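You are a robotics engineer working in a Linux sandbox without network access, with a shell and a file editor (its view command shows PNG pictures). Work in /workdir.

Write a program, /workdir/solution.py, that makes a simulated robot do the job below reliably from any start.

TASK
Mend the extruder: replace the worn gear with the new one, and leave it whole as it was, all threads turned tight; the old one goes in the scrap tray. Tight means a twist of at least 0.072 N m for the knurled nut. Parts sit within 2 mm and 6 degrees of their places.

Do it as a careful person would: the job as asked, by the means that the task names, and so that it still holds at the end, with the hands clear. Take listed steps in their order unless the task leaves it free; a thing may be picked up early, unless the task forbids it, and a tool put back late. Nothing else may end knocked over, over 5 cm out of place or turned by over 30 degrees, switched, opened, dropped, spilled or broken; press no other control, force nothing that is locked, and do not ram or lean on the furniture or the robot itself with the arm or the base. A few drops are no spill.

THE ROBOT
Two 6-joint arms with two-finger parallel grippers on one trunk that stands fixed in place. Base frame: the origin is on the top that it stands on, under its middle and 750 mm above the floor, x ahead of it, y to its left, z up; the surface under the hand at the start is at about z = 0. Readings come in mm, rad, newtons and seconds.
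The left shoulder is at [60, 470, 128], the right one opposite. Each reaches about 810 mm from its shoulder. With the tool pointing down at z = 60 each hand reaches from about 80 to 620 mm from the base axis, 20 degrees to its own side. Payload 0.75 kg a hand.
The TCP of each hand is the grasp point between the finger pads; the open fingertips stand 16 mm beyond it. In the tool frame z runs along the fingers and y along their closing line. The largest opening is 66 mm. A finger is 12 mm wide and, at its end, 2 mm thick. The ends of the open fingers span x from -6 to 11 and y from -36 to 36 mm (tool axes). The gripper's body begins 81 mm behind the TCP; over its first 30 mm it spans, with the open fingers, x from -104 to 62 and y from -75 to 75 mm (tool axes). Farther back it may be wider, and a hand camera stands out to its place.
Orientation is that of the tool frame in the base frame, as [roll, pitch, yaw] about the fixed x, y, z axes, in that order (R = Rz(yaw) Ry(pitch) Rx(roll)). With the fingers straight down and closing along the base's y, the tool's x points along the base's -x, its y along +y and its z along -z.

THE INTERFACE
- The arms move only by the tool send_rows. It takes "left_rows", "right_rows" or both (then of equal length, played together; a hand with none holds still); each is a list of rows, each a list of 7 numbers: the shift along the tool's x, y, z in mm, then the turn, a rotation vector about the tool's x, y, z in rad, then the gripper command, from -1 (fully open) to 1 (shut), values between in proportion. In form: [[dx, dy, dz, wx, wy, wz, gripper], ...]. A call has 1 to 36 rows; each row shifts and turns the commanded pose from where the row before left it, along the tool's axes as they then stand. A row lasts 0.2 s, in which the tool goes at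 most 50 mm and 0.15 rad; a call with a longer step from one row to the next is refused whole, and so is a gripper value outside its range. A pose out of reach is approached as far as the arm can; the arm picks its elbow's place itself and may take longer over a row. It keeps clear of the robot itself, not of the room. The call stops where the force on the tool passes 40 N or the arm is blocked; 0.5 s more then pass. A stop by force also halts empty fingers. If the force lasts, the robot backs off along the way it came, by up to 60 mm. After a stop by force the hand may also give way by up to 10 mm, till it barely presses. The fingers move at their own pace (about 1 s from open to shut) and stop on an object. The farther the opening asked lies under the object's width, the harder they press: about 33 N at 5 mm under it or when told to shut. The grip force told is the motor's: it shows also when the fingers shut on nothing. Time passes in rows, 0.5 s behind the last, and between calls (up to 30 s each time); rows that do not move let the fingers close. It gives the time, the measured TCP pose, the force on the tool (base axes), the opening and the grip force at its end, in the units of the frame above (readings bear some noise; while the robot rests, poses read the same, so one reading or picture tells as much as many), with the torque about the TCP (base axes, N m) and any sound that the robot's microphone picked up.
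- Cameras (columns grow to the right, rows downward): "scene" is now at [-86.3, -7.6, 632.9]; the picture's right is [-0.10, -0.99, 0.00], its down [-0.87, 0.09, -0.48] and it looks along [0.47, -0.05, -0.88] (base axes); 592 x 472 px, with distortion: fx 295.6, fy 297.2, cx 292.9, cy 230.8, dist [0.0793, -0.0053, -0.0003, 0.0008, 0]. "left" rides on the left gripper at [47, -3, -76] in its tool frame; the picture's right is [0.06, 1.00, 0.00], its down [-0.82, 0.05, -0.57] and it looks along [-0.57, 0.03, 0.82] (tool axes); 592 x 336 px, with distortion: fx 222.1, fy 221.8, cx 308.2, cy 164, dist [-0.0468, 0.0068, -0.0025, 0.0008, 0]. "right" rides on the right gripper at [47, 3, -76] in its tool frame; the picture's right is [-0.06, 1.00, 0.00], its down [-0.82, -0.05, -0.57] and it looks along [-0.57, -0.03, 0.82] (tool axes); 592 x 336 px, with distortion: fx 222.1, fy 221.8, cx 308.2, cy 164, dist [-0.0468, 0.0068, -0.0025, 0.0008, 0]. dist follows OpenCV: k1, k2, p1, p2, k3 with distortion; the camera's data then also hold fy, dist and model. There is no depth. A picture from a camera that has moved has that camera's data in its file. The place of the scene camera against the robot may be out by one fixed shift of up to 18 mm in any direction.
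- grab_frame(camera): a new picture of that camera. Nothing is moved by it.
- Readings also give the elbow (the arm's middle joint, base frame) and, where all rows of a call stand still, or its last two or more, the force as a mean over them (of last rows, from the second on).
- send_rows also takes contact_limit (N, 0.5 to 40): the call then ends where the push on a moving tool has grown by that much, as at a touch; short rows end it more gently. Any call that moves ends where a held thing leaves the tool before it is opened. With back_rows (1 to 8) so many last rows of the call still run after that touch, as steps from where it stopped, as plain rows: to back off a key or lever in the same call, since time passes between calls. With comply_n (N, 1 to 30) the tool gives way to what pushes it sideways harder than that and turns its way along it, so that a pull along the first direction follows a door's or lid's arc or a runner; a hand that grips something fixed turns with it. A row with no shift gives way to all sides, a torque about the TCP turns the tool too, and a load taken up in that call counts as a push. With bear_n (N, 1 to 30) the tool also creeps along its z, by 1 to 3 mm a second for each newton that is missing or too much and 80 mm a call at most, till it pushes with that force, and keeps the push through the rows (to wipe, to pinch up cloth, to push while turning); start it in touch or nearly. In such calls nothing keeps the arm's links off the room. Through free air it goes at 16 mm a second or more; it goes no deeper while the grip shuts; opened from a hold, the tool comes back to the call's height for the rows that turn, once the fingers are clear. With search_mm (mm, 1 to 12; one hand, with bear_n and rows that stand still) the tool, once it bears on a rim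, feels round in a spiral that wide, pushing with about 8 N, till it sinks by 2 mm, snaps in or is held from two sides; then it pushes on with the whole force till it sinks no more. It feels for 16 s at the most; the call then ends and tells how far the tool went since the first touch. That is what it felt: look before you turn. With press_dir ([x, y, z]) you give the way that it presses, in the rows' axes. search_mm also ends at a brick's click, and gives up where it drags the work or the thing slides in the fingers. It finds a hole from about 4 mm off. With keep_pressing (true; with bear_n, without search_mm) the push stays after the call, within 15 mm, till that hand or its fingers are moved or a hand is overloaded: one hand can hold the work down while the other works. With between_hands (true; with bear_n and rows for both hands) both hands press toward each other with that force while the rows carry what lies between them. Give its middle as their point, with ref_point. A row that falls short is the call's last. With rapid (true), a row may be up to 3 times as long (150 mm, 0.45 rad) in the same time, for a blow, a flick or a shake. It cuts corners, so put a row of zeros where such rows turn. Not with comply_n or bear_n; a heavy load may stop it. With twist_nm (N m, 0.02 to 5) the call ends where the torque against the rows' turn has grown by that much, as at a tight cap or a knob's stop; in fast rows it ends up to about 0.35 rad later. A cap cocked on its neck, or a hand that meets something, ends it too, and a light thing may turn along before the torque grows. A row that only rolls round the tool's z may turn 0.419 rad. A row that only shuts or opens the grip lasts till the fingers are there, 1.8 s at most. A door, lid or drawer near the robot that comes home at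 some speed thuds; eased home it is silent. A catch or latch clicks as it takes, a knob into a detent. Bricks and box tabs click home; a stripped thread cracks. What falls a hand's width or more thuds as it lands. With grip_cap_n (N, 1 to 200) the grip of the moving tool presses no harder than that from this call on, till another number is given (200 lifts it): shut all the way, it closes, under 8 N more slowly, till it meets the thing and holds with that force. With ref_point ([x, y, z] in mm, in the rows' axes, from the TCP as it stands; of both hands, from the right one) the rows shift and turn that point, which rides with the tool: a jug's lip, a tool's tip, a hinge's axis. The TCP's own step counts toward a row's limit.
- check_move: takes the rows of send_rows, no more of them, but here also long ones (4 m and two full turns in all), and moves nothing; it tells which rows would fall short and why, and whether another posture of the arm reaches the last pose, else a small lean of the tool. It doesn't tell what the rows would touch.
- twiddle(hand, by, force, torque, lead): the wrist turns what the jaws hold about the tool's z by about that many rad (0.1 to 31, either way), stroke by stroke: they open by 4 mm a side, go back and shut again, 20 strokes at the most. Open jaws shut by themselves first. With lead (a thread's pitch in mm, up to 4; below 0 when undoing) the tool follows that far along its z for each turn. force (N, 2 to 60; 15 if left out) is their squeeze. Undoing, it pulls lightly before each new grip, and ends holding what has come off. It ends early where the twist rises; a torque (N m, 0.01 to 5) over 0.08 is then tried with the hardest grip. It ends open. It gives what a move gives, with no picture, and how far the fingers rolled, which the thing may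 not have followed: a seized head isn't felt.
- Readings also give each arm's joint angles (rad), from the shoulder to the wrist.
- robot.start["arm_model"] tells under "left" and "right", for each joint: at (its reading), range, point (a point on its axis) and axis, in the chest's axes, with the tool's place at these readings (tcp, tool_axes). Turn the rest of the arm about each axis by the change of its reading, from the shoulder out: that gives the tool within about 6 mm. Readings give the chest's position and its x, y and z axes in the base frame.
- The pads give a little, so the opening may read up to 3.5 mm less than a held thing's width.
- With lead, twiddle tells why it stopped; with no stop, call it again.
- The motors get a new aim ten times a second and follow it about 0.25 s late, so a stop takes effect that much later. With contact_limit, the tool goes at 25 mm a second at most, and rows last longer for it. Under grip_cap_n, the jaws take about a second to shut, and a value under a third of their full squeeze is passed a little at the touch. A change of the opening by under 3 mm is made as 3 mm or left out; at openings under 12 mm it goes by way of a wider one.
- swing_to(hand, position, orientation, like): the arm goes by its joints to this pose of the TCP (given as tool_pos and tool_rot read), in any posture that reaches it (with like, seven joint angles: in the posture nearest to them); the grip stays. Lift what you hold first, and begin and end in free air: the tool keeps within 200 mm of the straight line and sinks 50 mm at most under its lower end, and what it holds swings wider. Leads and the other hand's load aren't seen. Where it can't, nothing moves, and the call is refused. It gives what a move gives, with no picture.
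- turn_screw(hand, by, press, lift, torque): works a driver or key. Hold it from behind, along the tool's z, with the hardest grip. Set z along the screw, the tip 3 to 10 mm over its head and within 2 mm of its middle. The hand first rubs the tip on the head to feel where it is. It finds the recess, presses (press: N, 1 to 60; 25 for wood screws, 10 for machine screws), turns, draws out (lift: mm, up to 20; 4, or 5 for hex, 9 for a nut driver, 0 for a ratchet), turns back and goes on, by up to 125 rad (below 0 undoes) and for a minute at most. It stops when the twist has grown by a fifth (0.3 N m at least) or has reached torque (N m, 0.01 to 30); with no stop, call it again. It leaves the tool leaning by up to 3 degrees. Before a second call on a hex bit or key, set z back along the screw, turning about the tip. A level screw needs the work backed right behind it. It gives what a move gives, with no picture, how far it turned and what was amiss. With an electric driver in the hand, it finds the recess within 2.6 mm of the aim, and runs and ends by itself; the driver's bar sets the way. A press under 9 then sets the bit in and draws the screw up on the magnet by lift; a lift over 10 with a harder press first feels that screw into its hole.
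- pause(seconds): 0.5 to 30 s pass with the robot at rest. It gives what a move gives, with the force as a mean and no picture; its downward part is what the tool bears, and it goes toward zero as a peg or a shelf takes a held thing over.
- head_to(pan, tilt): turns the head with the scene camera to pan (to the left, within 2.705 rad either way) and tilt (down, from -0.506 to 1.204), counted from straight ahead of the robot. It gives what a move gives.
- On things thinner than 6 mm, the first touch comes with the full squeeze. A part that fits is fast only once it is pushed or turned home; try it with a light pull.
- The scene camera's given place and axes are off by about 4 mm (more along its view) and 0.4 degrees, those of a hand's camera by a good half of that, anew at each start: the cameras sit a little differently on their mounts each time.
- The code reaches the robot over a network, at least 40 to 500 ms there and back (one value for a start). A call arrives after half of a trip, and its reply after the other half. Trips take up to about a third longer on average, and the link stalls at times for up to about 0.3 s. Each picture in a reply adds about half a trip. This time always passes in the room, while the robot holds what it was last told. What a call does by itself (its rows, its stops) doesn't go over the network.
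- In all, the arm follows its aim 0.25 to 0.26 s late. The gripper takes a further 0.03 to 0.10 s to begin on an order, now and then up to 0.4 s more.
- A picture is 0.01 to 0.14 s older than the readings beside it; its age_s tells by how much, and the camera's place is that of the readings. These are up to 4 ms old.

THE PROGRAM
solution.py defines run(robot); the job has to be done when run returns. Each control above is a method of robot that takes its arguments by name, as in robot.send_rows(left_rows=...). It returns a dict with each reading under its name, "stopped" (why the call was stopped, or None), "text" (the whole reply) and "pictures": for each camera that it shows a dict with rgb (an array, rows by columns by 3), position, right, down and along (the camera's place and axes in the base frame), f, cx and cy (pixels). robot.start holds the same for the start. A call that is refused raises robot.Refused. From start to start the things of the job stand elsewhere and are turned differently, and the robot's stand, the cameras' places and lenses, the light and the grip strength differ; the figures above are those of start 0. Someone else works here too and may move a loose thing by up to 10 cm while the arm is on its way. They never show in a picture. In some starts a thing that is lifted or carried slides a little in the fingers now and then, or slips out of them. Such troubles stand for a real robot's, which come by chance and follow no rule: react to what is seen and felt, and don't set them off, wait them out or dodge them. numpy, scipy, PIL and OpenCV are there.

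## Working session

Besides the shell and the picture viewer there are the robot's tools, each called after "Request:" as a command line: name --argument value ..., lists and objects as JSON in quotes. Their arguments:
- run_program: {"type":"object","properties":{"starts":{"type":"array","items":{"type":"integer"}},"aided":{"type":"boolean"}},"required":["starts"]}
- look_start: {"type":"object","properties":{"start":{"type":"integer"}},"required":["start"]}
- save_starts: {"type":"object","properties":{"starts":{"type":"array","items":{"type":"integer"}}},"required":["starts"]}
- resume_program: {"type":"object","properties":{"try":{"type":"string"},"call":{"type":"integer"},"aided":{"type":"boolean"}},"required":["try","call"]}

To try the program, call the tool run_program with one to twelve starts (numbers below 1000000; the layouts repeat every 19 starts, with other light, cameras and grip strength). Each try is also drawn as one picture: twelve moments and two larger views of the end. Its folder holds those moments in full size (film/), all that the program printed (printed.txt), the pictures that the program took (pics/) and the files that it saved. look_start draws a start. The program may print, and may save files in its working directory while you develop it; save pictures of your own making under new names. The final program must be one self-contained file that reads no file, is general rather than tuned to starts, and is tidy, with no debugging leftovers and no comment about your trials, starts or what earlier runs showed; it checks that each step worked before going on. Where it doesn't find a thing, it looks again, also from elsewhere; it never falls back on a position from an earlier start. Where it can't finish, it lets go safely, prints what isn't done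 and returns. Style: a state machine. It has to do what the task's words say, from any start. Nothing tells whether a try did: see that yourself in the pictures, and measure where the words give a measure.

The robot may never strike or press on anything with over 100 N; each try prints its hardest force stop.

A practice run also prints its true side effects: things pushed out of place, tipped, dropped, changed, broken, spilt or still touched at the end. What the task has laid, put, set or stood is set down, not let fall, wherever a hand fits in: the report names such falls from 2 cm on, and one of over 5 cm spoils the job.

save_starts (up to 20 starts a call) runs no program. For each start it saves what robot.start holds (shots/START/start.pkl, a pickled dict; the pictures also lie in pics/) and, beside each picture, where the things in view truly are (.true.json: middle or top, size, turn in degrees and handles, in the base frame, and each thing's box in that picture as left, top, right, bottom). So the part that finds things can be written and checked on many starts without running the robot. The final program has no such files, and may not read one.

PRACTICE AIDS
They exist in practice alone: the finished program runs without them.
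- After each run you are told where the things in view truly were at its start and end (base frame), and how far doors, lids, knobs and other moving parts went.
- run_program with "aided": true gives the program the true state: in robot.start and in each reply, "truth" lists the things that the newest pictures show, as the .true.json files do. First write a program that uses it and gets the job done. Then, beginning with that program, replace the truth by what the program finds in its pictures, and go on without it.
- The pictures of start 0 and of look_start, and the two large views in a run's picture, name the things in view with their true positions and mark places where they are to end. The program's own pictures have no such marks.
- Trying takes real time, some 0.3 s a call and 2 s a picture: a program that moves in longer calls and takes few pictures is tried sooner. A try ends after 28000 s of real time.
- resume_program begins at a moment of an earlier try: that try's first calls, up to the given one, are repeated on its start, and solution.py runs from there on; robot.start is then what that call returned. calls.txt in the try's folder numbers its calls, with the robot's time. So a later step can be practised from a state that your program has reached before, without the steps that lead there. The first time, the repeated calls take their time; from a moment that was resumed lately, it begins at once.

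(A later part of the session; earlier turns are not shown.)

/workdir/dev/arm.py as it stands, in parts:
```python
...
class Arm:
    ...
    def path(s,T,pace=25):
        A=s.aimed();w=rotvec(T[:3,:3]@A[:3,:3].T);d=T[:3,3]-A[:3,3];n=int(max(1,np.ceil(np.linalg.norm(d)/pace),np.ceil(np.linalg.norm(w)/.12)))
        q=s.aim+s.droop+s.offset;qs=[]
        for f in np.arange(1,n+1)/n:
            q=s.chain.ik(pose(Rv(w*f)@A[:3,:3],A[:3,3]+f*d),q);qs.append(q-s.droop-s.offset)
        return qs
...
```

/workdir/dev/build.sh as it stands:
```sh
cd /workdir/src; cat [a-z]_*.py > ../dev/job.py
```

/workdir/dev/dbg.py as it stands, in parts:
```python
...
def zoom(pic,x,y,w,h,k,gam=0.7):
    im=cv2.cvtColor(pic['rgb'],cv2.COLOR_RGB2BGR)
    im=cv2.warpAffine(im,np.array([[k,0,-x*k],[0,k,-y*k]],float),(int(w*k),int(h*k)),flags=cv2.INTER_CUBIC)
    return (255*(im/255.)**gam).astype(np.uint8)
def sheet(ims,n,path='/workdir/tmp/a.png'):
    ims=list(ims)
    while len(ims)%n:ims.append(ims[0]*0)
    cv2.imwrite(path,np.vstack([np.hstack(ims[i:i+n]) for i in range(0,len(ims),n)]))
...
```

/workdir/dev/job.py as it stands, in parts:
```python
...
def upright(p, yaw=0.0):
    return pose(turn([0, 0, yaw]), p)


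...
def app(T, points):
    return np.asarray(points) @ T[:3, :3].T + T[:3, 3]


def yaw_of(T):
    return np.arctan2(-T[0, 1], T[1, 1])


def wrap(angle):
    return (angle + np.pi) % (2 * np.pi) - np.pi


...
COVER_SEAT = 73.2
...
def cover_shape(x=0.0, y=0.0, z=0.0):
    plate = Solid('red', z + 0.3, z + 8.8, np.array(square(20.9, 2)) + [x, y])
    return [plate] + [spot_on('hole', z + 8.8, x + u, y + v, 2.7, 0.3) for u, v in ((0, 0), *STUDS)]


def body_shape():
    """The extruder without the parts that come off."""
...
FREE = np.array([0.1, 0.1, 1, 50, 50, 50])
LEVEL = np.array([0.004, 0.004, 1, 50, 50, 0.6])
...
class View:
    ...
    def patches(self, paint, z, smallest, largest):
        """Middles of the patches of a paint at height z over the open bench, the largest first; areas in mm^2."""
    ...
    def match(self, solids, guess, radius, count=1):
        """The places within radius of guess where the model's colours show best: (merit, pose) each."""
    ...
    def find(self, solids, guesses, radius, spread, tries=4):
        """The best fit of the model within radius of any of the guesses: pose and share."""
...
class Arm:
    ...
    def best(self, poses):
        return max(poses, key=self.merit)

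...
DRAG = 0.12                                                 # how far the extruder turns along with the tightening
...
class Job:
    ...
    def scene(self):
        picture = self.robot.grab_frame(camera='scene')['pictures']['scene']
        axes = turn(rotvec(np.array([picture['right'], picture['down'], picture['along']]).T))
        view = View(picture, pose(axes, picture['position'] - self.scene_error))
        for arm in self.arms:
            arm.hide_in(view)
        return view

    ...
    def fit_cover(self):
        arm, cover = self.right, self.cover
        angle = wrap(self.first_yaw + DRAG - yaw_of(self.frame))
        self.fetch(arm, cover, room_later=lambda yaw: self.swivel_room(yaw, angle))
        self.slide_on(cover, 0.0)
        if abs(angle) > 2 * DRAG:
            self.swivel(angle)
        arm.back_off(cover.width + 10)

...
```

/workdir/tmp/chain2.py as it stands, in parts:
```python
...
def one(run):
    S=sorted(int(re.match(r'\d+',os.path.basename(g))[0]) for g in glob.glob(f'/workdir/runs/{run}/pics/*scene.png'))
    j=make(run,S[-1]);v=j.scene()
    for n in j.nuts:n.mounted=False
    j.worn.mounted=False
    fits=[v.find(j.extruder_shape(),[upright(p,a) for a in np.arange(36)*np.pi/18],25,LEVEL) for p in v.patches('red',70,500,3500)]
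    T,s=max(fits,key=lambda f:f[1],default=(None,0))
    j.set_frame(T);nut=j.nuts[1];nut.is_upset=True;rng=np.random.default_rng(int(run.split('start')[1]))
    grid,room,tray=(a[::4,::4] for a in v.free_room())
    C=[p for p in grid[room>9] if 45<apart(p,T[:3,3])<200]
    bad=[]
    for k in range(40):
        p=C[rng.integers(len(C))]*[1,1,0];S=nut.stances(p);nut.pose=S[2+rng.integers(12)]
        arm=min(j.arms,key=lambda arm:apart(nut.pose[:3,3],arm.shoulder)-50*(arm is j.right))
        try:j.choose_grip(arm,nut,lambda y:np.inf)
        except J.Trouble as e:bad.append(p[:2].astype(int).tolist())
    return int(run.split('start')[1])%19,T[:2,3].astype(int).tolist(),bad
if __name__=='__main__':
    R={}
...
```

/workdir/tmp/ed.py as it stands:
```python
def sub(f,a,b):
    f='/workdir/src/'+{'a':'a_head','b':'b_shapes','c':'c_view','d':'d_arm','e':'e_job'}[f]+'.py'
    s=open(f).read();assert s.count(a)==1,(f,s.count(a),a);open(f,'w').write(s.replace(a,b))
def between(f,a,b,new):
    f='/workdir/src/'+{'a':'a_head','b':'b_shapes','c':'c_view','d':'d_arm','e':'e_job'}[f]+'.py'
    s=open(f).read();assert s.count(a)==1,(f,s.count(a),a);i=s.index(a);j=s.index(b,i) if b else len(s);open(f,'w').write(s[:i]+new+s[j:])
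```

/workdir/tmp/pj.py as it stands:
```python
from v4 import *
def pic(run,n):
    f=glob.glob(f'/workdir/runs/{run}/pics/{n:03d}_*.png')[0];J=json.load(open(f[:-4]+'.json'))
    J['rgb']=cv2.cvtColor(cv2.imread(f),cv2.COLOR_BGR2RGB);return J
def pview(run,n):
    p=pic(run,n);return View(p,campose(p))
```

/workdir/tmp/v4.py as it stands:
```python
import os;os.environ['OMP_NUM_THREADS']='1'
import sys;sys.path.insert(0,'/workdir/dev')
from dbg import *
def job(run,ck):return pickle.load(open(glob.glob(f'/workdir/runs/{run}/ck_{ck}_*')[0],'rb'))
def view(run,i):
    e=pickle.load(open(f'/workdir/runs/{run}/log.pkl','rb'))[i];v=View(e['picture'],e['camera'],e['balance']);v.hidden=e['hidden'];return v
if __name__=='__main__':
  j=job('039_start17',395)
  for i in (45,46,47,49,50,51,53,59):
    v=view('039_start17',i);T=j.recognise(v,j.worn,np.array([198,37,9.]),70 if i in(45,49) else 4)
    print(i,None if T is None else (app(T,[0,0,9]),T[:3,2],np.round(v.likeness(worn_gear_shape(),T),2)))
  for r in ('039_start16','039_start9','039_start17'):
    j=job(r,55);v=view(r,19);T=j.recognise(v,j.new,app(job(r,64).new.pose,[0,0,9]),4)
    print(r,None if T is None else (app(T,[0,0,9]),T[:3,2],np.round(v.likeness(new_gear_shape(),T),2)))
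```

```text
truly, parts that move: cell charger test button slides from 0 (shut) to 3 (open) mm: -0 at the start, -0 to -0 on the way, -0 at the end; bench power supply volts dial turns from 0 (shut) to 180 (open) degrees: 0 at the start, 0 to 0 on the way, 0 at the end; reflow hot plate start button slides from 0 (shut) to 3 (open) mm: -0 at the start, -0 to -0 on the way, -0 at the end; bench power supply power switch turns from -7 (shut) to 7 (open) degrees: -7 at the start, -7 to -7 on the way, -7 at the end; test fan turns from 0 (shut) to 360 (open) degrees: 0 at the start, 0 to 0 on the way, 0 at the end; bench power supply output button slides from 0 (shut) to 3 (open) mm: -0 at the start, -0 to -0 on the way, -0 at the end; insert press knob slides from 0 (shut) to 75 (open) mm: -0 at the start, -0 to -0 on the way, -0 at the end

start 179: the program ran to its end; ended at 1721 s after 1122 calls; force stops 0; side effects: none; picture: runs/069_start179/film.png
truly, at the start (base frame, mm): extruder middle [197.0, -157.0, 46.0], turned -124.0 degrees; extruder cover middle [197.0, -157.0, 77.0], turned -124.0 degrees; new gear middle [228.0, 132.0, 13.0], turned -85.0 degrees; knurled nut middle [193.0, -135.0, 89.0], turned -124.0 degrees; knurled nut middle [201.0, -178.0, 89.0], turned -124.0 degrees; scrap top [199.0, 257.0, 4.0], turned -59.0 degrees; bench power supply volts dial middle [399.0, 372.0, 75.0], turned to 0.0 degrees (shut 0.0, open 180.0); leaflet middle [376.0, -115.0, 169.0], turned -90.0 degrees; soldering iron middle [325.0, -340.0, 39.0], turned -90.0 degrees; bench power supply output button middle [405.0, 298.0, 85.0], slid to -0.0 (shut 0.0, open 3.0); bench power supply power switch middle [403.0, 390.0, 28.0], turned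 to -7.0 degrees (shut -7.0, open 7.0); cell charger test button middle [330.0, 540.0, 25.0], slid to -0.0 (shut 0.0, open 3.0); cell charger middle [400.0, 540.0, 17.0], turned -90.0 degrees; soldering iron cord middle [306.0, -278.0, 6.0]; test fan middle [319.0, 340.0, 42.0], turned to 0.0 degrees (shut 0.0, open 360.0); iron rest middle [300.0, -340.0, 24.0], turned -90.0 degrees
truly, at the end (base frame, mm): extruder middle [196.0, -166.0, 46.0], turned -130.0 degrees; extruder cover middle [196.0, -166.0, 77.0], turned -130.0 degrees; knurled nut middle [194.0, -145.0, 89.0], turned -170.0 degrees; knurled nut middle [198.0, -188.0, 89.0], turned 140.0 degrees; worn gear middle [198.0, 257.0, 13.0], turned -34.0 degrees; scrap top [199.0, 257.0, 4.0], turned -59.0 degrees; soldering iron middle [325.0, -340.0, 39.0], turned -90.0 degrees; battery cell middle [210.0, 390.0, 9.0], turned 0.0 degrees; test fan middle [319.0, 340.0, 42.0], turned to 0.0 degrees (shut 0.0, open 360.0); battery cell middle [220.0, 425.0, 9.0], turned 0.0 degrees; scrap tray middle [199.0, 257.0, 10.0], turned -59.0 degrees; iron rest middle [300.0, -340.0, 24.0], turned -90.0 degrees; soldering iron cord middle [306.0, -278.0, 6.0]; bench power supply volts dial middle [399.0, 372.0, 75.0], turned to 0.0 degrees (shut 0.0, open 180.0); bench power supply output button middle [405.0, 298.0, 85.0], slid to -0.0 (shut 0.0, open 3.0); pasted board middle [225.0, 500.0, 6.0], turned -86.0 degrees
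truly, parts that move: bench power supply volts dial turns from 0 (shut) to 180 (open) degrees: 0 at the start, 0 to 0 on the way, 0 at the end; bench power supply output button slides from 0 (shut) to 3 (open) mm: -0 at the start, -0 to -0 on the way, -0 at the end; bench power supply power switch turns from -7 (shut) to 7 (open) degrees: -7 at the start, -7 to -7 on the way, -7 at the end; cell charger test button slides from 0 (shut) to 3 (open) mm: -0 at the start, -0 to -0 on the way, -0 at the end; test fan turns from 0 (shut) to 360 (open) degrees: 0 at the start, 0 to 0 on the way, 0 at the end; insert press knob slides from 0 (shut) to 75 (open) mm: -0 at the start, -0 to -0 on the way, -0 at the end; heat insert press power switch turns from -7 (shut) to 7 (open) degrees: -7 at the start, -7 to -7 on the way, -7 at the end; fume extractor power switch turns from -7 (shut) to 7 (open) degrees: -7 at the start, -7 to -7 on the way, -7 at the end
Trouble in take_off_cover: the cover has slipped out
Trouble in take_off_gear: the worn gear has slipped out
Trouble in fit_cover: the cover has slipped out

start 180: the program ran to its end; ended at 1772 s after 1152 calls; force stops 0; side effects: none; picture: runs/069_start180/film.png
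truly, at the start (base frame, mm): extruder middle [83.0, -139.0, 46.0], turned -95.0 degrees; extruder cover middle [83.0, -139.0, 77.0], turned -95.0 degrees; new gear middle [202.0, 48.0, 13.0], turned -92.0 degrees; knurled nut middle [69.0, -123.0, 89.0], turned -95.0 degrees; knurled nut middle [97.0, -156.0, 89.0], turned -95.0 degrees; scrap top [221.0, 174.0, 4.0], turned -69.0 degrees; leaflet middle [376.0, -215.0, 169.0], turned -90.0 degrees; soldering iron middle [325.0, -440.0, 39.0], turned -90.0 degrees; cell charger test button middle [330.0, 440.0, 25.0], slid to -0.0 (shut 0.0, open 3.0); cell charger middle [400.0, 440.0, 17.0], turned -90.0 degrees; soldering iron cord middle [306.0, -378.0, 6.0]; bench power supply volts dial middle [399.0, 272.0, 75.0], turned to 0.0 degrees (shut 0.0, open 180.0); iron rest middle [300.0, -440.0, 24.0], turned -90.0 degrees; reflow hot plate start button middle [252.0, 575.0, 28.0], slid to -0.0 (shut 0.0, open 3.0); bench power supply power switch middle [403.0, 290.0, 28.0], turned to -7.0 degrees (shut -7.0, open 7.0); rough bracket middle [220.0, 520.0, 21.0], turned -90.0 degrees
truly, at the end (base frame, mm): extruder middle [76.0, -135.0, 46.0], turned -100.0 degrees; extruder cover middle [76.0, -135.0, 77.0], turned -99.0 degrees; new gear middle [76.0, -135.0, 63.0], turned -28.0 degrees; knurled nut middle [64.0, -117.0, 89.0], turned -51.0 degrees; knurled nut middle [89.0, -153.0, 89.0], turned -125.0 degrees; worn gear middle [219.0, 175.0, 13.0], turned 46.0 degrees; scrap top [222.0, 172.0, 4.0], turned -69.0 degrees; battery cell middle [220.0, 325.0, 9.0], turned 0.0 degrees; battery cell middle [210.0, 290.0, 9.0], turned 0.0 degrees; soldering iron middle [325.0, -440.0, 39.0], turned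 -90.0 degrees; pasted board middle [225.0, 400.0, 6.0], turned -86.0 degrees; leaflet middle [376.0, -215.0, 169.0], turned -90.0 degrees; soldering iron cord middle [306.0, -378.0, 6.0]; test fan middle [319.0, 240.0, 42.0], turned to 0.0 degrees (shut 0.0, open 360.0); iron rest middle [300.0, -440.0, 24.0], turned -90.0 degrees; cell charger test button middle [330.0, 440.0, 25.0], slid to -0.0 (shut 0.0, open 3.0)
truly, parts that move: cell charger test button slides from 0 (shut) to 3 (open) mm: -0 at the start, -0 to -0 on the way, -0 at the end; bench power supply volts dial turns from 0 (shut) to 180 (open) degrees: 0 at the start, 0 to 0 on the way, 0 at the end; reflow hot plate start button slides from 0 (shut) to 3 (open) mm: -0 at the start, -0 to -0 on the way, -0 at the end; bench power supply power switch turns from -7 (shut) to 7 (open) degrees: -7 at the start, -7 to -7 on the way, -7 at the end; test fan turns from 0 (shut) to 360 (open) degrees: 0 at the start, 0 to 0 on the way, 0 at the end; bench power supply output button slides from 0 (shut) to 3 (open) mm: -0 at the start, -0 to -0 on the way, -0 at the end; insert press knob slides from 0 (shut) to 75 (open) mm: -0 at the start, -0 to -0 on the way, -0 at the end

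start 181: the program ran to its end; ended at 1350 s after 916 calls; force stops 0; side effects: none; picture: runs/069_start181/film.png
truly, at the start (base frame, mm): extruder middle [201.0, -214.0, 46.0], turned -81.0 degrees; extruder cover middle [201.0, -214.0, 77.0], turned -81.0 degrees; new gear middle [211.0, 63.0, 13.0], turned -79.0 degrees; knurled nut middle [183.0, -201.0, 89.0], turned -81.0 degrees; knurled nut middle [219.0, -227.0, 89.0], turned -81.0 degrees; scrap top [210.0, 229.0, 4.0], turned -98.0 degrees; leaflet middle [376.0, -165.0, 169.0], turned -90.0 degrees; soldering iron middle [325.0, -390.0, 39.0], turned -90.0 degrees; bench power supply volts dial middle [399.0, 322.0, 75.0], turned to 0.0 degrees (shut 0.0, open 180.0); cell charger test button middle [330.0, 490.0, 25.0], slid to -0.0 (shut 0.0, open 3.0); cell charger middle [400.0, 490.0, 17.0], turned -90.0 degrees; iron rest middle [300.0, -390.0, 24.0], turned -90.0 degrees; soldering iron cord middle [306.0, -328.0, 6.0]; bench power supply power switch middle [403.0, 340.0, 28.0], turned to -7.0 degrees (shut -7.0, open 7.0); bench power supply output button middle [405.0, 248.0, 85.0], slid to -0.0 (shut 0.0, open 3.0); test fan middle [319.0, 290.0, 42.0], turned to 0.0 degrees (shut 0.0, open 360.0)
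truly, at the end (base frame, mm): extruder middle [202.0, -219.0, 46.0], turned -80.0 degrees; extruder cover middle [202.0, -219.0, 77.0], turned -79.0 degrees; knurled nut middle [185.0, -207.0, 89.0], turned 15.0 degrees; knurled nut middle [220.0, -232.0, 89.0], turned -82.0 degrees; worn gear middle [210.0, 228.0, 13.0], turned 173.0 degrees; scrap top [210.0, 228.0, 4.0], turned -98.0 degrees; battery cell middle [210.0, 340.0, 9.0], turned 0.0 degrees; soldering iron middle [325.0, -390.0, 39.0], turned -90.0 degrees; battery cell middle [220.0, 375.0, 9.0], turned 0.0 degrees; test fan middle [319.0, 290.0, 42.0], turned to 0.0 degrees (shut 0.0, open 360.0); scrap tray middle [210.0, 228.0, 10.0], turned -98.0 degrees; soldering iron cord middle [306.0, -328.0, 6.0]; iron rest middle [300.0, -390.0, 24.0], turned -90.0 degrees; pasted board middle [225.0, 450.0, 6.0], turned -86.0 degrees; bench power supply volts dial middle [399.0, 322.0, 75.0], turned to 0.0 degrees (shut 0.0, open 180.0); leaflet middle [376.0, -165.0, 169.0], turned -90.0 degrees
truly, parts that move: bench power supply volts dial turns from 0 (shut) to 180 (open) degrees: 0 at the start, 0 to 0 on the way, 0 at the end; cell charger test button slides from 0 (shut) to 3 (open) mm: -0 at the start, -0 to -0 on the way, -0 at the end; bench power supply power switch turns from -7 (shut) to 7 (open) degrees: -7 at the start, -7 to -7 on the way, -7 at the end; bench power supply output button slides from 0 (shut) to 3 (open) mm: -0 at the start, -0 to -0 on the way, -0 at the end; test fan turns from 0 (shut) to 360 (open) degrees: 0 at the start, 0 to 0 on the way, 0 at the end; insert press knob slides from 0 (shut) to 75 (open) mm: -0 at the start, -0 to -0 on the way, -0 at the end

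start 182: the program ran to its end; ended at 1401 s after 890 calls; force stops 0; side effects: none; picture: runs/069_start182/film.png
truly, at the start (base frame, mm): extruder middle [149.0, -182.0, 46.0], turned -64.0 degrees; extruder cover middle [149.0, -182.0, 77.0], turned -64.0 degrees; new gear middle [221.0, 47.0, 13.0], turned -88.0 degrees; knurled nut middle [128.0, -175.0, 89.0], turned -64.0 degrees; knurled nut middle [170.0, -189.0, 89.0], turned -64.0 degrees; scrap top [187.0, 200.0, 4.0], turned -100.0 degrees; cell charger test button middle [330.0, 440.0, 25.0], slid to -0.0 (shut 0.0, open 3.0); cell charger middle [400.0, 440.0, 17.0], turned -90.0 degrees; bench power supply volts dial middle [399.0, 272.0, 75.0], turned to 0.0 degrees (shut 0.0, open 180.0); leaflet middle [376.0, -215.0, 169.0], turned -90.0 degrees; reflow hot plate start button middle [252.0, 575.0, 28.0], slid to -0.0 (shut 0.0, open 3.0); bench power supply power switch middle [403.0, 290.0, 28.0], turned to -7.0 degrees (shut -7.0, open 7.0); rough bracket middle [220.0, 520.0, 21.0], turned -90.0 degrees; pasted board middle [225.0, 400.0, 6.0], turned -86.0 degrees; test fan middle [319.0, 240.0, 42.0], turned to 0.0 degrees (shut 0.0, open 360.0); soldering iron middle [325.0, -440.0, 39.0], turned -90.0 degrees
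truly, at the end (base frame, mm): extruder middle [147.0, -185.0, 46.0], turned -66.0 degrees; extruder cover middle [147.0, -185.0, 77.0], turned -64.0 degrees; knurled nut middle [126.0, -177.0, 89.0], turned 111.0 degrees; knurled nut middle [167.0, -192.0, 89.0], turned -25.0 degrees; worn gear middle [187.0, 202.0, 13.0], turned -141.0 degrees; scrap top [187.0, 200.0, 4.0], turned -100.0 degrees; battery cell middle [220.0, 325.0, 9.0], turned 0.0 degrees; battery cell middle [210.0, 290.0, 9.0], turned 0.0 degrees; pasted board middle [225.0, 400.0, 6.0], turned -86.0 degrees; soldering iron middle [325.0, -440.0, 39.0], turned -90.0 degrees; leaflet middle [376.0, -215.0, 169.0], turned -90.0 degrees; soldering iron cord middle [306.0, -378.0, 6.0]; test fan middle [319.0, 240.0, 42.0], turned to 0.0 degrees (shut 0.0, open 360.0); scrap tray middle [187.0, 200.0, 10.0], turned -100.0 degrees; iron rest middle [300.0, -440.0, 24.0], turned -90.0 degrees; cell charger test button middle [330.0, 440.0, 25.0], slid to -0.0 (shut 0.0, open 3.0)
truly, parts that move: cell charger test button slides from 0 (shut) to 3 (open) mm: -0 at the start, -0 to -0 on the way, -0 at the end; bench power supply volts dial turns from 0 (shut) to 180 (open) degrees: 0 at the start, 0 to 0 on the way, 0 at the end; reflow hot plate start button slides from 0 (shut) to 3 (open) mm: -0 at the start, -0 to -0 on the way, -0 at the end; bench power supply power switch turns from -7 (shut) to 7 (open) degrees: -7 at the start, -7 to -7 on the way, -7 at the end; test fan turns from 0 (shut) to 360 (open) degrees: 0 at the start, 0 to 0 on the way, 0 at the end; bench power supply output button slides from 0 (shut) to 3 (open) mm: -0 at the start, -0 to -0 on the way, -0 at the end; insert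 press knob slides from 0 (shut) to 75 (open) mm: -0 at the start, -0 to -0 on the way, -0 at the end

start 183: the program ran to its end; ended at 1331 s after 892 calls; force stops 0; side effects: none; picture: runs/069_start183/film.png
truly, at the start (base frame, mm): extruder middle [213.0, -246.0, 46.0], turned -101.0 degrees; extruder cover middle [213.0, -246.0, 77.0], turned -101.0 degrees; new gear middle [227.0, 34.0, 13.0], turned -120.0 degrees; knurled nut middle [201.0, -228.0, 89.0], turned -101.0 degrees; knurled nut middle [225.0, -264.0, 89.0], turned -101.0 degrees; scrap top [204.0, 192.0, 4.0], turned -59.0 degrees; cell charger test button middle [330.0, 440.0, 25.0], slid to -0.0 (shut 0.0, open 3.0); cell charger middle [400.0, 440.0, 17.0], turned -90.0 degrees; bench power supply volts dial middle [399.0, 272.0, 75.0], turned to 0.0 degrees (shut 0.0, open 180.0); reflow hot plate start button middle [252.0, 575.0, 28.0], slid to -0.0 (shut 0.0, open 3.0); bench power supply power switch middle [403.0, 290.0, 28.0], turned to -7.0 degrees (shut -7.0, open 7.0); rough bracket middle [220.0, 520.0, 21.0], turned -90.0 degrees; pasted board middle [225.0, 400.0, 6.0], turned -86.0 degrees; leaflet middle [376.0, -215.0, 169.0], turned -90.0 degrees; test fan middle [319.0, 240.0, 42.0], turned to 0.0 degrees (shut 0.0, open 360.0); bench power supply output button middle [405.0, 198.0, 85.0], slid to -0.0 (shut 0.0, open 3.0)
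truly, at the end (base frame, mm): extruder middle [213.0, -253.0, 46.0], turned -103.0 degrees; extruder cover middle [213.0, -253.0, 77.0], turned -103.0 degrees; knurled nut middle [202.0, -234.0, 89.0], turned -133.0 degrees; knurled nut middle [225.0, -272.0, 89.0], turned 158.0 degrees; worn gear middle [205.0, 193.0, 13.0], turned -149.0 degrees; scrap top [204.0, 192.0, 4.0], turned -59.0 degrees; battery cell middle [220.0, 325.0, 9.0], turned 0.0 degrees; battery cell middle [210.0, 290.0, 9.0], turned 0.0 degrees; pasted board middle [225.0, 400.0, 6.0], turned -86.0 degrees; soldering iron middle [325.0, -440.0, 39.0], turned -90.0 degrees; leaflet middle [376.0, -215.0, 169.0], turned -90.0 degrees; soldering iron cord middle [306.0, -378.0, 6.0]; test fan middle [319.0, 240.0, 42.0], turned to 0.0 degrees (shut 0.0, open 360.0); iron rest middle [300.0, -440.0, 24.0], turned -90.0 degrees; scrap tray middle [204.0, 192.0, 10.0], turned -59.0 degrees; bench power supply volts dial middle [399.0, 272.0, 75.0], turned to 0.0 degrees (shut 0.0, open 180.0)
truly, parts that move: cell charger test button slides from 0 (shut) to 3 (open) mm: -0 at the start, -0 to -0 on the way, -0 at the end; bench power supply volts dial turns from 0 (shut) to 180 (open) degrees: 0 at the start, 0 to 0 on the way, 0 at the end; reflow hot plate start button slides from 0 (shut) to 3 (open) mm: -0 at the start, -0 to -0 on the way, -0 at the end; bench power supply power switch turns from -7 (shut) to 7 (open) degrees: -7 at the start, -7 to -7 on the way, -7 at the end; test fan turns from 0 (shut) to 360 (open) degrees: 0 at the start, 0 to 0 on the way, 0 at the end; bench power supply output button slides from 0 (shut) to 3 (open) mm: -0 at the start, -0 to -0 on the way,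 -0 at the end; insert press knob slides from 0 (shut) to 75 (open) mm: -0 at the start, -0 to -0 on the way, -0 at the end
```

```bash
cd /workdir; cmp solution.py tmp/solution_069.py && echo same; cd tmp; python3 proof.py 069; cp a.png proof069.png; ls ../runs/069_start174/pics | grep png | sed 's/\.png//; s/_right/r/; s/_left/l/; s/_scene/s/' | tr '\n' ' '
```

```text
same
000l 000r 000s 006s 007s 010r 014r 018r 021r 025r 029r 032r 036r 039s 042l 046l 050l 054l 057l 061l 065l 068l 073s 076l 080l 083l 086s 090r 1002r 1014r 1025r 1037r 1049r 1062r 106r 1072r 1081r 1090r 1100r 1113r 1126r 1141r 1159r 1174r 1179r 1189r 118r 1210r 1223r 1232r 1242r 1256r 1267r 1281r 1292r 1302r 1315r 131r 1329r 1342r 1354r 1368r 1378r 1390r 1410r 1413r 1417l 1421l 142r 156r 167r 182r 194r 206r 220r 231r 245r 258r 271r 283r 300r 314r 329s 333r 348r 357r 369r 381r 392r 405r 420r 444r 448s 451r 454r 457r 460r 462s 466r 470r 487r 504s 507r 510r 513r 517r 519s 523r 547r 563r 565s 570l 596r 623r 644l 647l 664l 667l 679s 683l 696l 713r 716r 734r 738r 762r 779r 795r 833r 856r 875r 878r 909r 921r 925r 935r 958r 969r 979r 990r 
```

View /workdir/tmp/proof069.png

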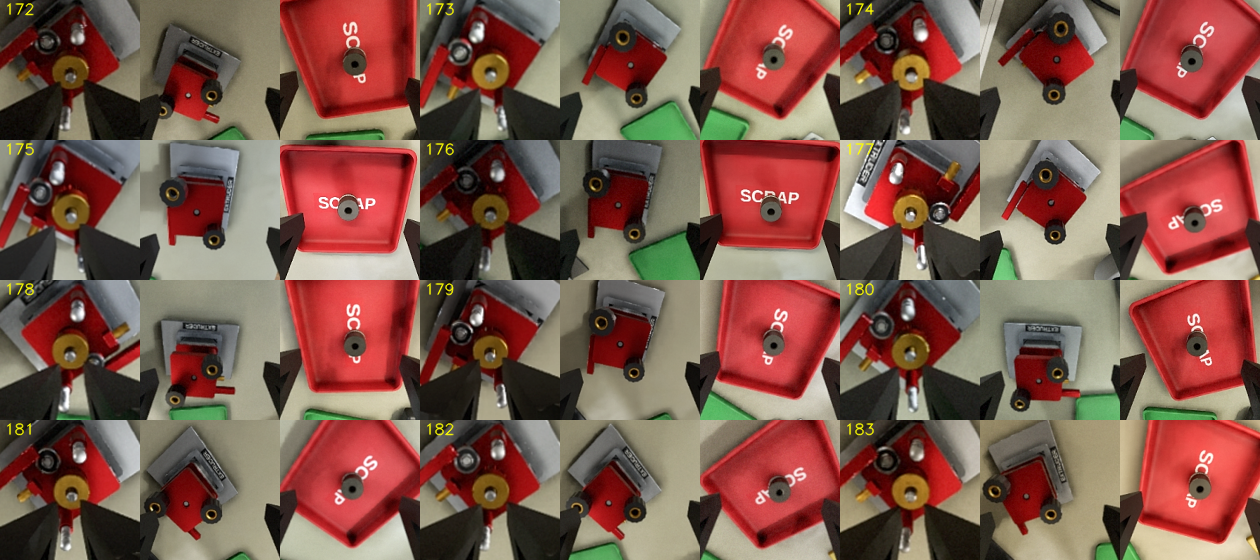

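View /workdir/runs/069_start174/film.png

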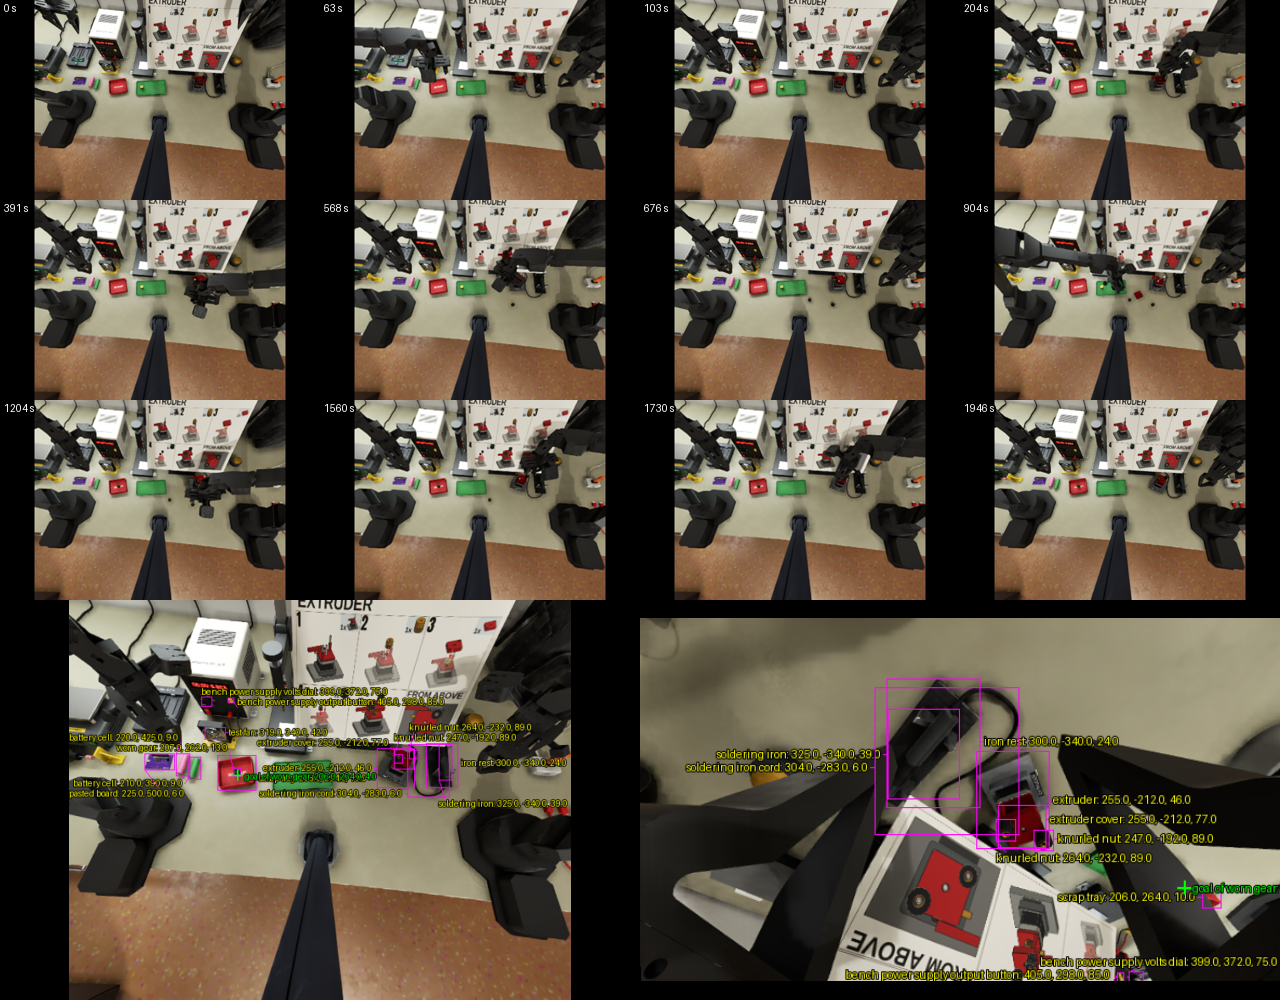

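```bash
cd /workdir; sed -n '/    def swivel(self/,/    def at_post/p;/    def stroke(self/,/    # ---- states/p;/    def glance/,/    def lift_seen/p' src/e_job.py; cat > tmp/yawt.py <<'EOF'
from pj import *
import re,job as J
run=sys.argv[1];T=upright([float(sys.argv[2]),float(sys.argv[3]),0],np.radians(float(sys.argv[4])))
N=sorted(int(re.match(r'\d+',os.path.basename(f))[0]) for f in glob.glob(f'/workdir/runs/{run}/pics/*right.png'))
out=[]
for n in N[1:]:
    v=pview(run,n);best=(None,0)
    for sh in (body_shape(),body_shape()+cover_shape(0,0,COVER_SEAT)):
        f=v.find(sh,[T@upright([0,0,0],a) for a in (-.3,-.15,0,.15,.3)],30,FREE)
        if f[1]>best[1]:best=f
    if best[1]>.55:
        T=upright([*app(best[0],[0,0,70])[:2],0],yaw_of(best[0]));out.append(f'{n}:{np.degrees(yaw_of(T)):.0f}')
print(' '.join(out))
EOF
cd tmp; timeout 550 python3 yawt.py 069_start174 251 -205 -88
```

```text
    def glance(self):
        """Looks at the extruder from where the right hand is. Returns the view, or None if it does not show."""
        arm, shapes = self.right, self.extruder_shapes()
        view = arm.look()
        if arm.part:
            self.measure_hold(arm, view)
        if self.holding:
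            view.hide(BOTH_FINGERS, self.at_post(self.frame, *self.holding))
        guess = upright([*self.frame[:2, 3], 0], yaw_of(self.frame))
        fits = [view.fit(shape, guess, LEVEL) for shape in shapes]
        fits += [view.find(shape, [guess], 12, LEVEL) for shape in shapes]
        if max(share for _, share in fits) < GOOD_FIT:
            guesses = [guess @ upright([0, 0, 0], a) for a in np.arange(-6, 7) * 0.1]
            fits += [view.find(shape, guesses, 25, LEVEL) for shape in shapes]
        T, share = max(fits, key=lambda fit: fit[1])
        if share < FAIR_FIT:
            return None
        self.set_frame(T)
        return view

    def inspect(self, over):
        """Looks at the extruder from the tool pose over(), which depends on where the extruder stands."""
        for _ in range(3):
            before = self.frame
            self.right.travel(over())
            view = self.glance()
            if view is None:
                raise Trouble('the extruder is not where it was')
            if apart(self.frame[:3, 3], before[:3, 3]) < 5:
                return view
        raise Trouble('the extruder does not stay put')

    def lift_seen(self, part):
    def swivel(self, angle):
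        """Turns the extruder on the bench by the cover in the fingers."""
        arm = self.right
        arm.relax()
        before = yaw_of(arm.tool())
        arm.roll(-angle, 0.06)
        self.set_frame(self.frame @ upright([0, 0, 0], wrap(yaw_of(arm.tool()) - before)))
        arm.relax()

    def swivel_room(self, yaw, angle):
        """The room that the hand has on the cover, at this heading in the extruder's frame, in a turn by angle."""
        arm, T = self.right, self.at_seat(self.cover, yaw)
        stops = 300 * (WRIST_RANGE - abs(arm.unwound(T) + angle - arm.bearing(T[:3, 3])))
        return min(stops, *(arm.room(self.at_seat(self.cover, yaw + a)) for a in np.linspace(0, angle, 5)))

    # ---- holding down

    @staticmethod
    def at_post(frame, stud, heading, back=-1.5, up=0.0, lean=POST_LEAN):
    def stroke(self, nut, sense, force, longest=np.inf, **options):
        """Turns the nut by one stroke of the wrist (sense 1 is clockwise), and keeps hold.

        With the hardest grip the hand also bears down, so that the extruder does not turn along.
        Returns the angle, or None if the twist among the options ended the stroke.
        """
        arm = self.right
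        low, span = arm.sweep(self.at_seat(nut, 0)[:3, 3])
        start, span = low + span * (sense > 0), min(span, longest)

        def grip(up=0.0, heading=start):
            return self.at_seat(nut, heading - yaw_of(self.frame), nut.lift + up)

        arm.open(STROKE_GAP)
        here = arm.aimed()
        if apart(here[:3, 3], grip()[:3, 3]) < 5 and here[2, 3] < grip(6)[2, 3]:
            self.inspect(lambda: grip(3, yaw_of(here)))
            arm.settle(grip(3, yaw_of(here)), 1.5)
            arm.roll(arm.unwound(arm.aimed()) - start)
        else:
            self.inspect(lambda: grip(28))
            arm.settle(grip(14), 1.2)
        arm.settle(grip(), 0.7, 5)
        arm.shut(nut.width, force)
        if force == HARD:
            arm.load(STEADYING)
        is_stopped = arm.roll(sense * span, **options)
        if arm.push.any():
            arm.load(np.zeros(3))
        if is_stopped:
            return None
        nut.lift = float(np.clip(nut.lift - sense * span * THREAD_PITCH / (2 * np.pi), 0, THREAD_LENGTH))
        return span

    def holds_twist(self, nut):
        """Turns the seated nut on with the hardest grip. True if it has stood the twist twice."""
        for twist in TIGHT_TWISTS:
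            if all(self.stroke(nut, 1, HARD, 1.5, pace=0.06, twist_nm=twist) is None for _ in range(2)):
                return True
        return False

    # ---- states
10:-91 14:-91 18:-91 21:-91 25:-91 29:-91 32:-91 36:-91 90:-91 106:-91 142:-88 167:-86 182:-86 194:-85 206:-86 220:-86 231:-85 245:-87 258:-86 283:-84 300:-85 333:-85 348:-86 357:-85 369:-86 381:-86 392:-86 405:-86 420:-86 444:-86 451:-86 460:-84 507:-86 513:-87 523:-86 563:-98 596:-98 734:-97 738:-98 762:-98 779:-98 795:-98 833:-98 875:-97 921:-97 925:-97 958:-98 969:-98 979:-99 990:-99 1002:-99 1014:-99 1025:-100 1037:-100 1049:-104 1062:-105 1072:-106 1081:-106 1090:-106 1100:-109 1113:-109 1126:-111 1141:-111 1174:-110 1179:-111 1210:-111 1223:-110 1232:-110 1242:-112 1256:-112 1267:-111 1281:-112 1292:-111 1302:-114 1315:-113 1329:-113 1342:-115 1354:-114 1368:-114 1378:-114 1390:-115 1410:-115 1413:-115
```

```bash
cd /workdir; cat > tmp/yaws.py <<'EOF'
from pj import *
import re
from multiprocessing import Pool
def one(run):
    N=sorted(int(re.match(r'\d+',os.path.basename(f))[0]) for f in glob.glob(f'/workdir/runs/{run}/pics/*scene.png'))
    sh=body_shape()+cover_shape(0,0,COVER_SEAT)
    v=pview(run,N[2]);fits=[v.find(sh,[upright(p,a) for a in np.arange(36)*np.pi/18],25,LEVEL) for p in v.patches('red',70,500,3500)]
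    T0=max(fits,key=lambda f:f[1])[0];T=upright([*T0[:2,3],0],yaw_of(T0))
    R=sorted(int(re.match(r'\d+',os.path.basename(f))[0]) for f in glob.glob(f'/workdir/runs/{run}/pics/*right.png'))
    def at(n,span):
        v=pview(run,n);f=v.find(sh,[T@upright([0,0,0],a) for a in span],35,FREE);return np.degrees(wrap(yaw_of(f[0])-yaw_of(T))),f[1]
    a,sa=at(R[2],(-.1,0,.1));b,sb=max((at(n,np.arange(-4,5)*.15) for n in R[-2:]),key=lambda r:r[1])
    n=int(run.split('start')[1]);return n%19,n,round(b-a) if min(sa,sb)>.55 else None
if __name__=='__main__':
    runs=[d.split('/')[-1] for k in('059','061','065','069') for d in glob.glob(f'/workdir/runs/{k}_*')]
    D={}
    for l,n,y in Pool(2).map(one,runs,1):D.setdefault(l,[]).append((n,y))
    for l in sorted(D):print(l,sorted(D[l]))
EOF
cd tmp; time timeout 560 python3 yaws.py
```

```text
0 [(152, -3), (171, 3)]
1 [(153, 0), (172, 0)]
2 [(154, -8), (173, -10)]
3 [(136, 8), (155, 3), (174, -24)]
4 [(137, -1), (156, -5), (175, -6)]
5 [(138, 3), (157, 12), (176, 3)]
6 [(139, -14), (158, -5), (177, 3)]
7 [(140, 14), (159, 15), (178, 14)]
8 [(141, -1), (160, 1), (179, -6)]
9 [(142, -9), (161, -4), (180, -5)]
10 [(143, -1), (162, 4), (181, 1)]
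11 [(144, -5), (163, -2), (182, -1)]
12 [(145, None), (164, -8), (183, -2)]
13 [(146, -4), (165, -6)]
14 [(147, -2), (166, -4)]
15 [(148, -4), (167, -4)]
16 [(149, -8), (168, 1)]
17 [(150, -3), (169, -5)]
18 [(151, 7), (170, -3)]
real	0m51.325s
user	1m38.770s
sys	0m0.425s
```

```bash
cd /workdir/tmp; cat > faces.py <<'EOF'
from pj import *
import re
ims=[]
for run,rng in (('066_start163',(580,650)),('069_start182',(540,640)),('059_start137',(500,800)),('069_start175',(500,700))):
    R=sorted(int(re.match(r'\d+',os.path.basename(f))[0]) for f in glob.glob(f'/workdir/runs/{run}/pics/*right.png'))
    c=[]
    for n in R:
        if not rng[0]<n<rng[1]:continue
        p=pic(run,n);im=p['rgb'].astype(int);m=(im[...,0]>1.8*im[...,1])&(im[...,0]>60)
        c.append((m[85:160,265:345].mean(),n))
    for _,n in sorted(c)[::-1][:2]:
        ims.append(tag(zoom(pic(run,n),235,55,140,140,2.3,0.7)[:320,:320].copy(),f'{run[9:]} {n}'))
sheet(ims,4)
EOF
python3 faces.py
```

```text
(no output)
```

View /workdir/tmp/a.png

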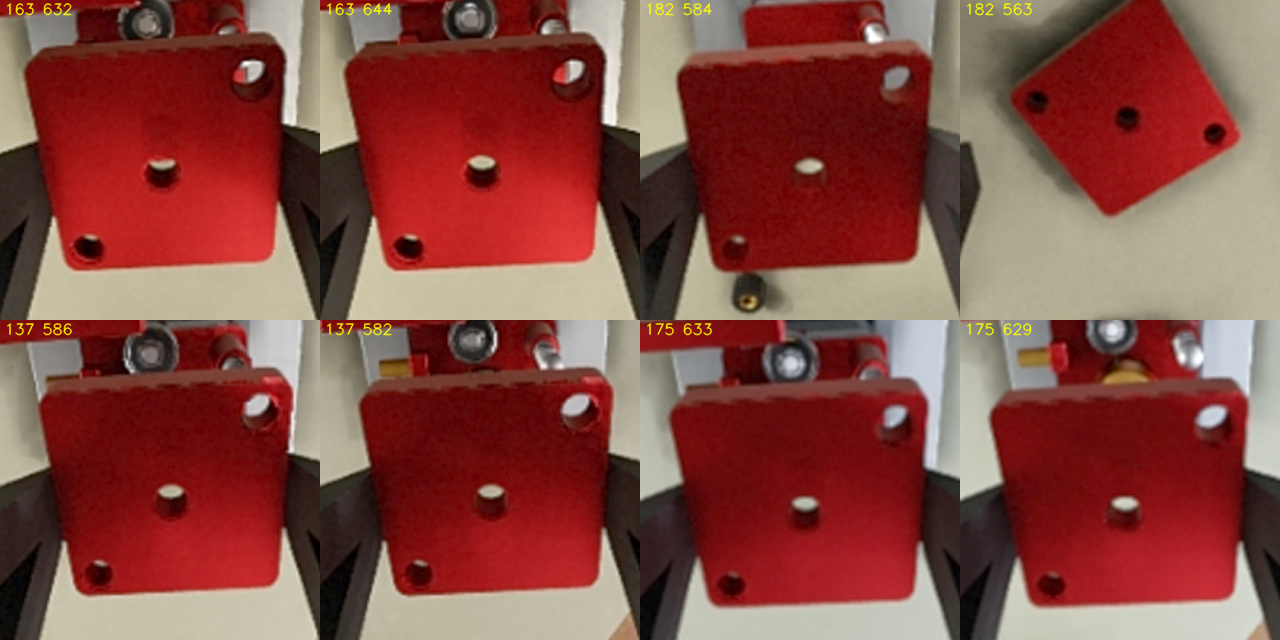

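```bash
cd /workdir/tmp; cat > faces2.py <<'EOF'
from pj import *
ims=[]
for run,n,cs in (('066_start163',632,((252,78),(90,247),(162,172))),('059_start137',586,((262,92),(100,253),(171,182))),('069_start182',584,((258,82),(96,248),(170,172))),('069_start175',633,((254,102),(92,263),(165,192)))):
    p=pic(run,n)
    for c in cs:
        x,y=235+c[0]/2.3,55+c[1]/2.3
        im=p['rgb'][int(y)-15:int(y)+15,int(x)-15:int(x)+15].astype(float)
        im=np.uint8(255*np.clip(im/np.percentile(im[...,0],70)/1.5,0,1)**.7)[...,::-1]
        ims.append(tag(cv2.resize(im,(210,210),interpolation=cv2.INTER_CUBIC),f'{run[9:]}'))
sheet(ims,6)
EOF
python3 faces2.py
```

```text
(no output)
```

View /workdir/tmp/a.png

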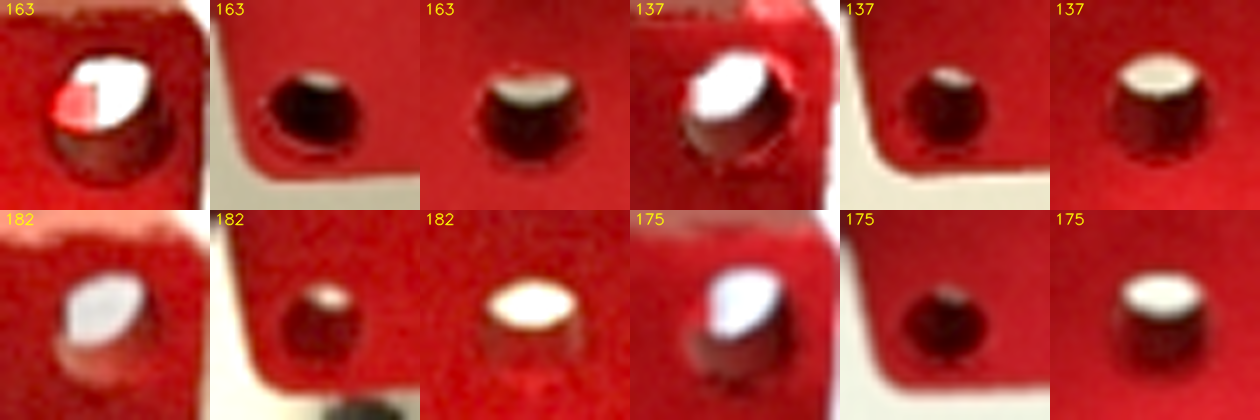

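```bash
cd /workdir/tmp; cat > faces3.py <<'EOF'
from pj import *
import re
ims=[]
for run,rng in (('065_start163',(300,680)),('066_start163',(580,650))):
    R=sorted(int(re.match(r'\d+',os.path.basename(f))[0]) for f in glob.glob(f'/workdir/runs/{run}/pics/*right.png'))
    c=[]
    for n in R:
        if not rng[0]<n<rng[1]:continue
        p=pic(run,n);im=p['rgb'].astype(int);m=(im[...,0]>1.8*im[...,1])&(im[...,0]>60)
        c.append((m[85:160,265:345].mean(),n))
    for _,n in sorted(c)[::-1][:3]:
        im=pic(run,n)['rgb'][62:182,240:366].astype(float)
        im=np.uint8(255*np.clip(im/np.percentile(im[...,0],70)/1.3,0,1)**.7)[...,::-1]
        ims.append(tag(cv2.resize(im,(441,420),interpolation=cv2.INTER_CUBIC),f'{run} {n}'))
sheet(ims,3)
EOF
python3 faces3.py
```

```text
(no output)
```

View /workdir/tmp/a.png

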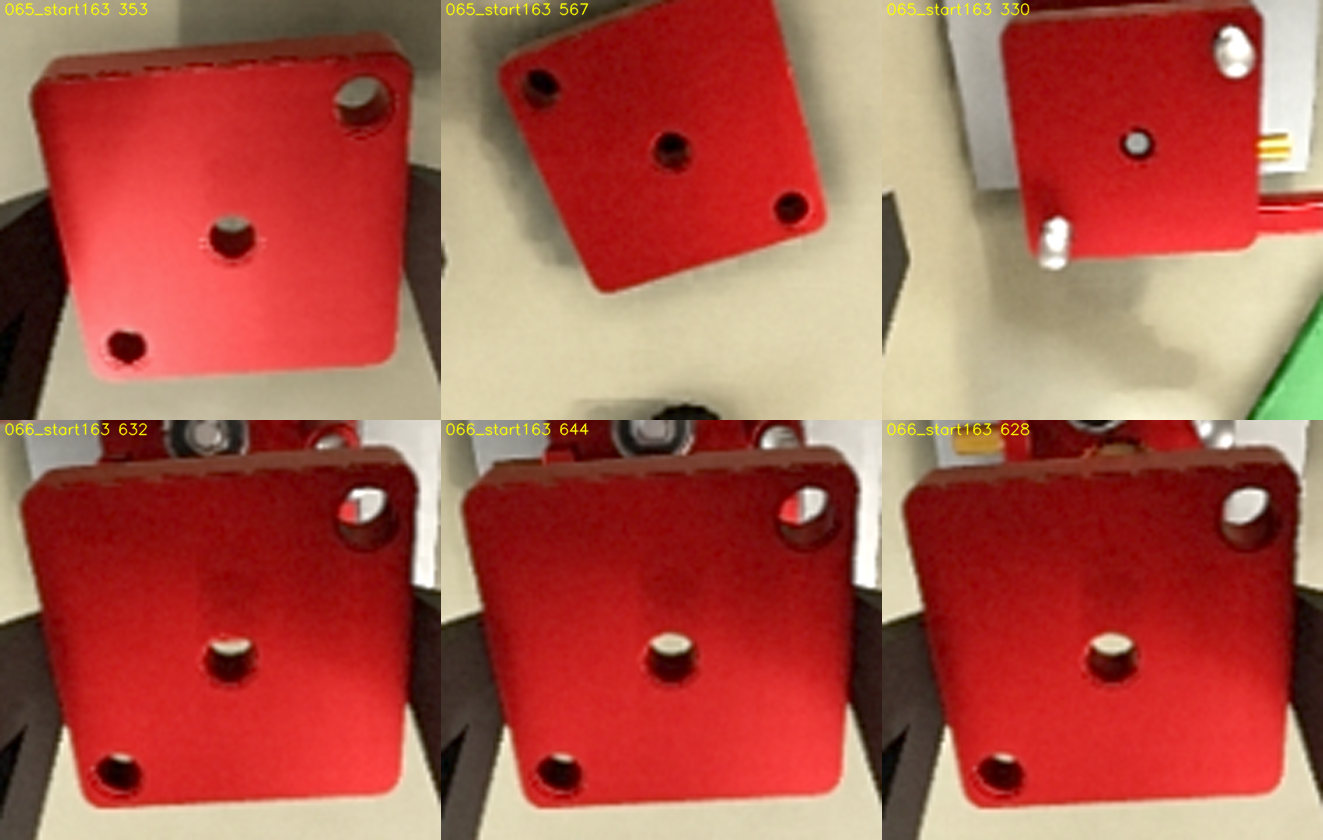

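```bash
cd /workdir/tmp; python3 - <<'EOF'
from ed import *
sub('e','if abs(angle) > 2 * DRAG:','if abs(angle) > DRAG:')
EOF
cd ..; sh dev/build.sh; python3 tmp/smoke.py 2>/dev/null || (cd tmp; python3 smoke.py); diff dev/job.py tmp/solution_069.py; cp dev/job.py solution.py; cp dev/job.py tmp/solution_070.py
```

```text
undefined set()
attrs set()
unused {'run', '__init__'}
long lines []
1942c1942
<         if abs(angle) > DRAG:
---
>         if abs(angle) > 2 * DRAG:
```

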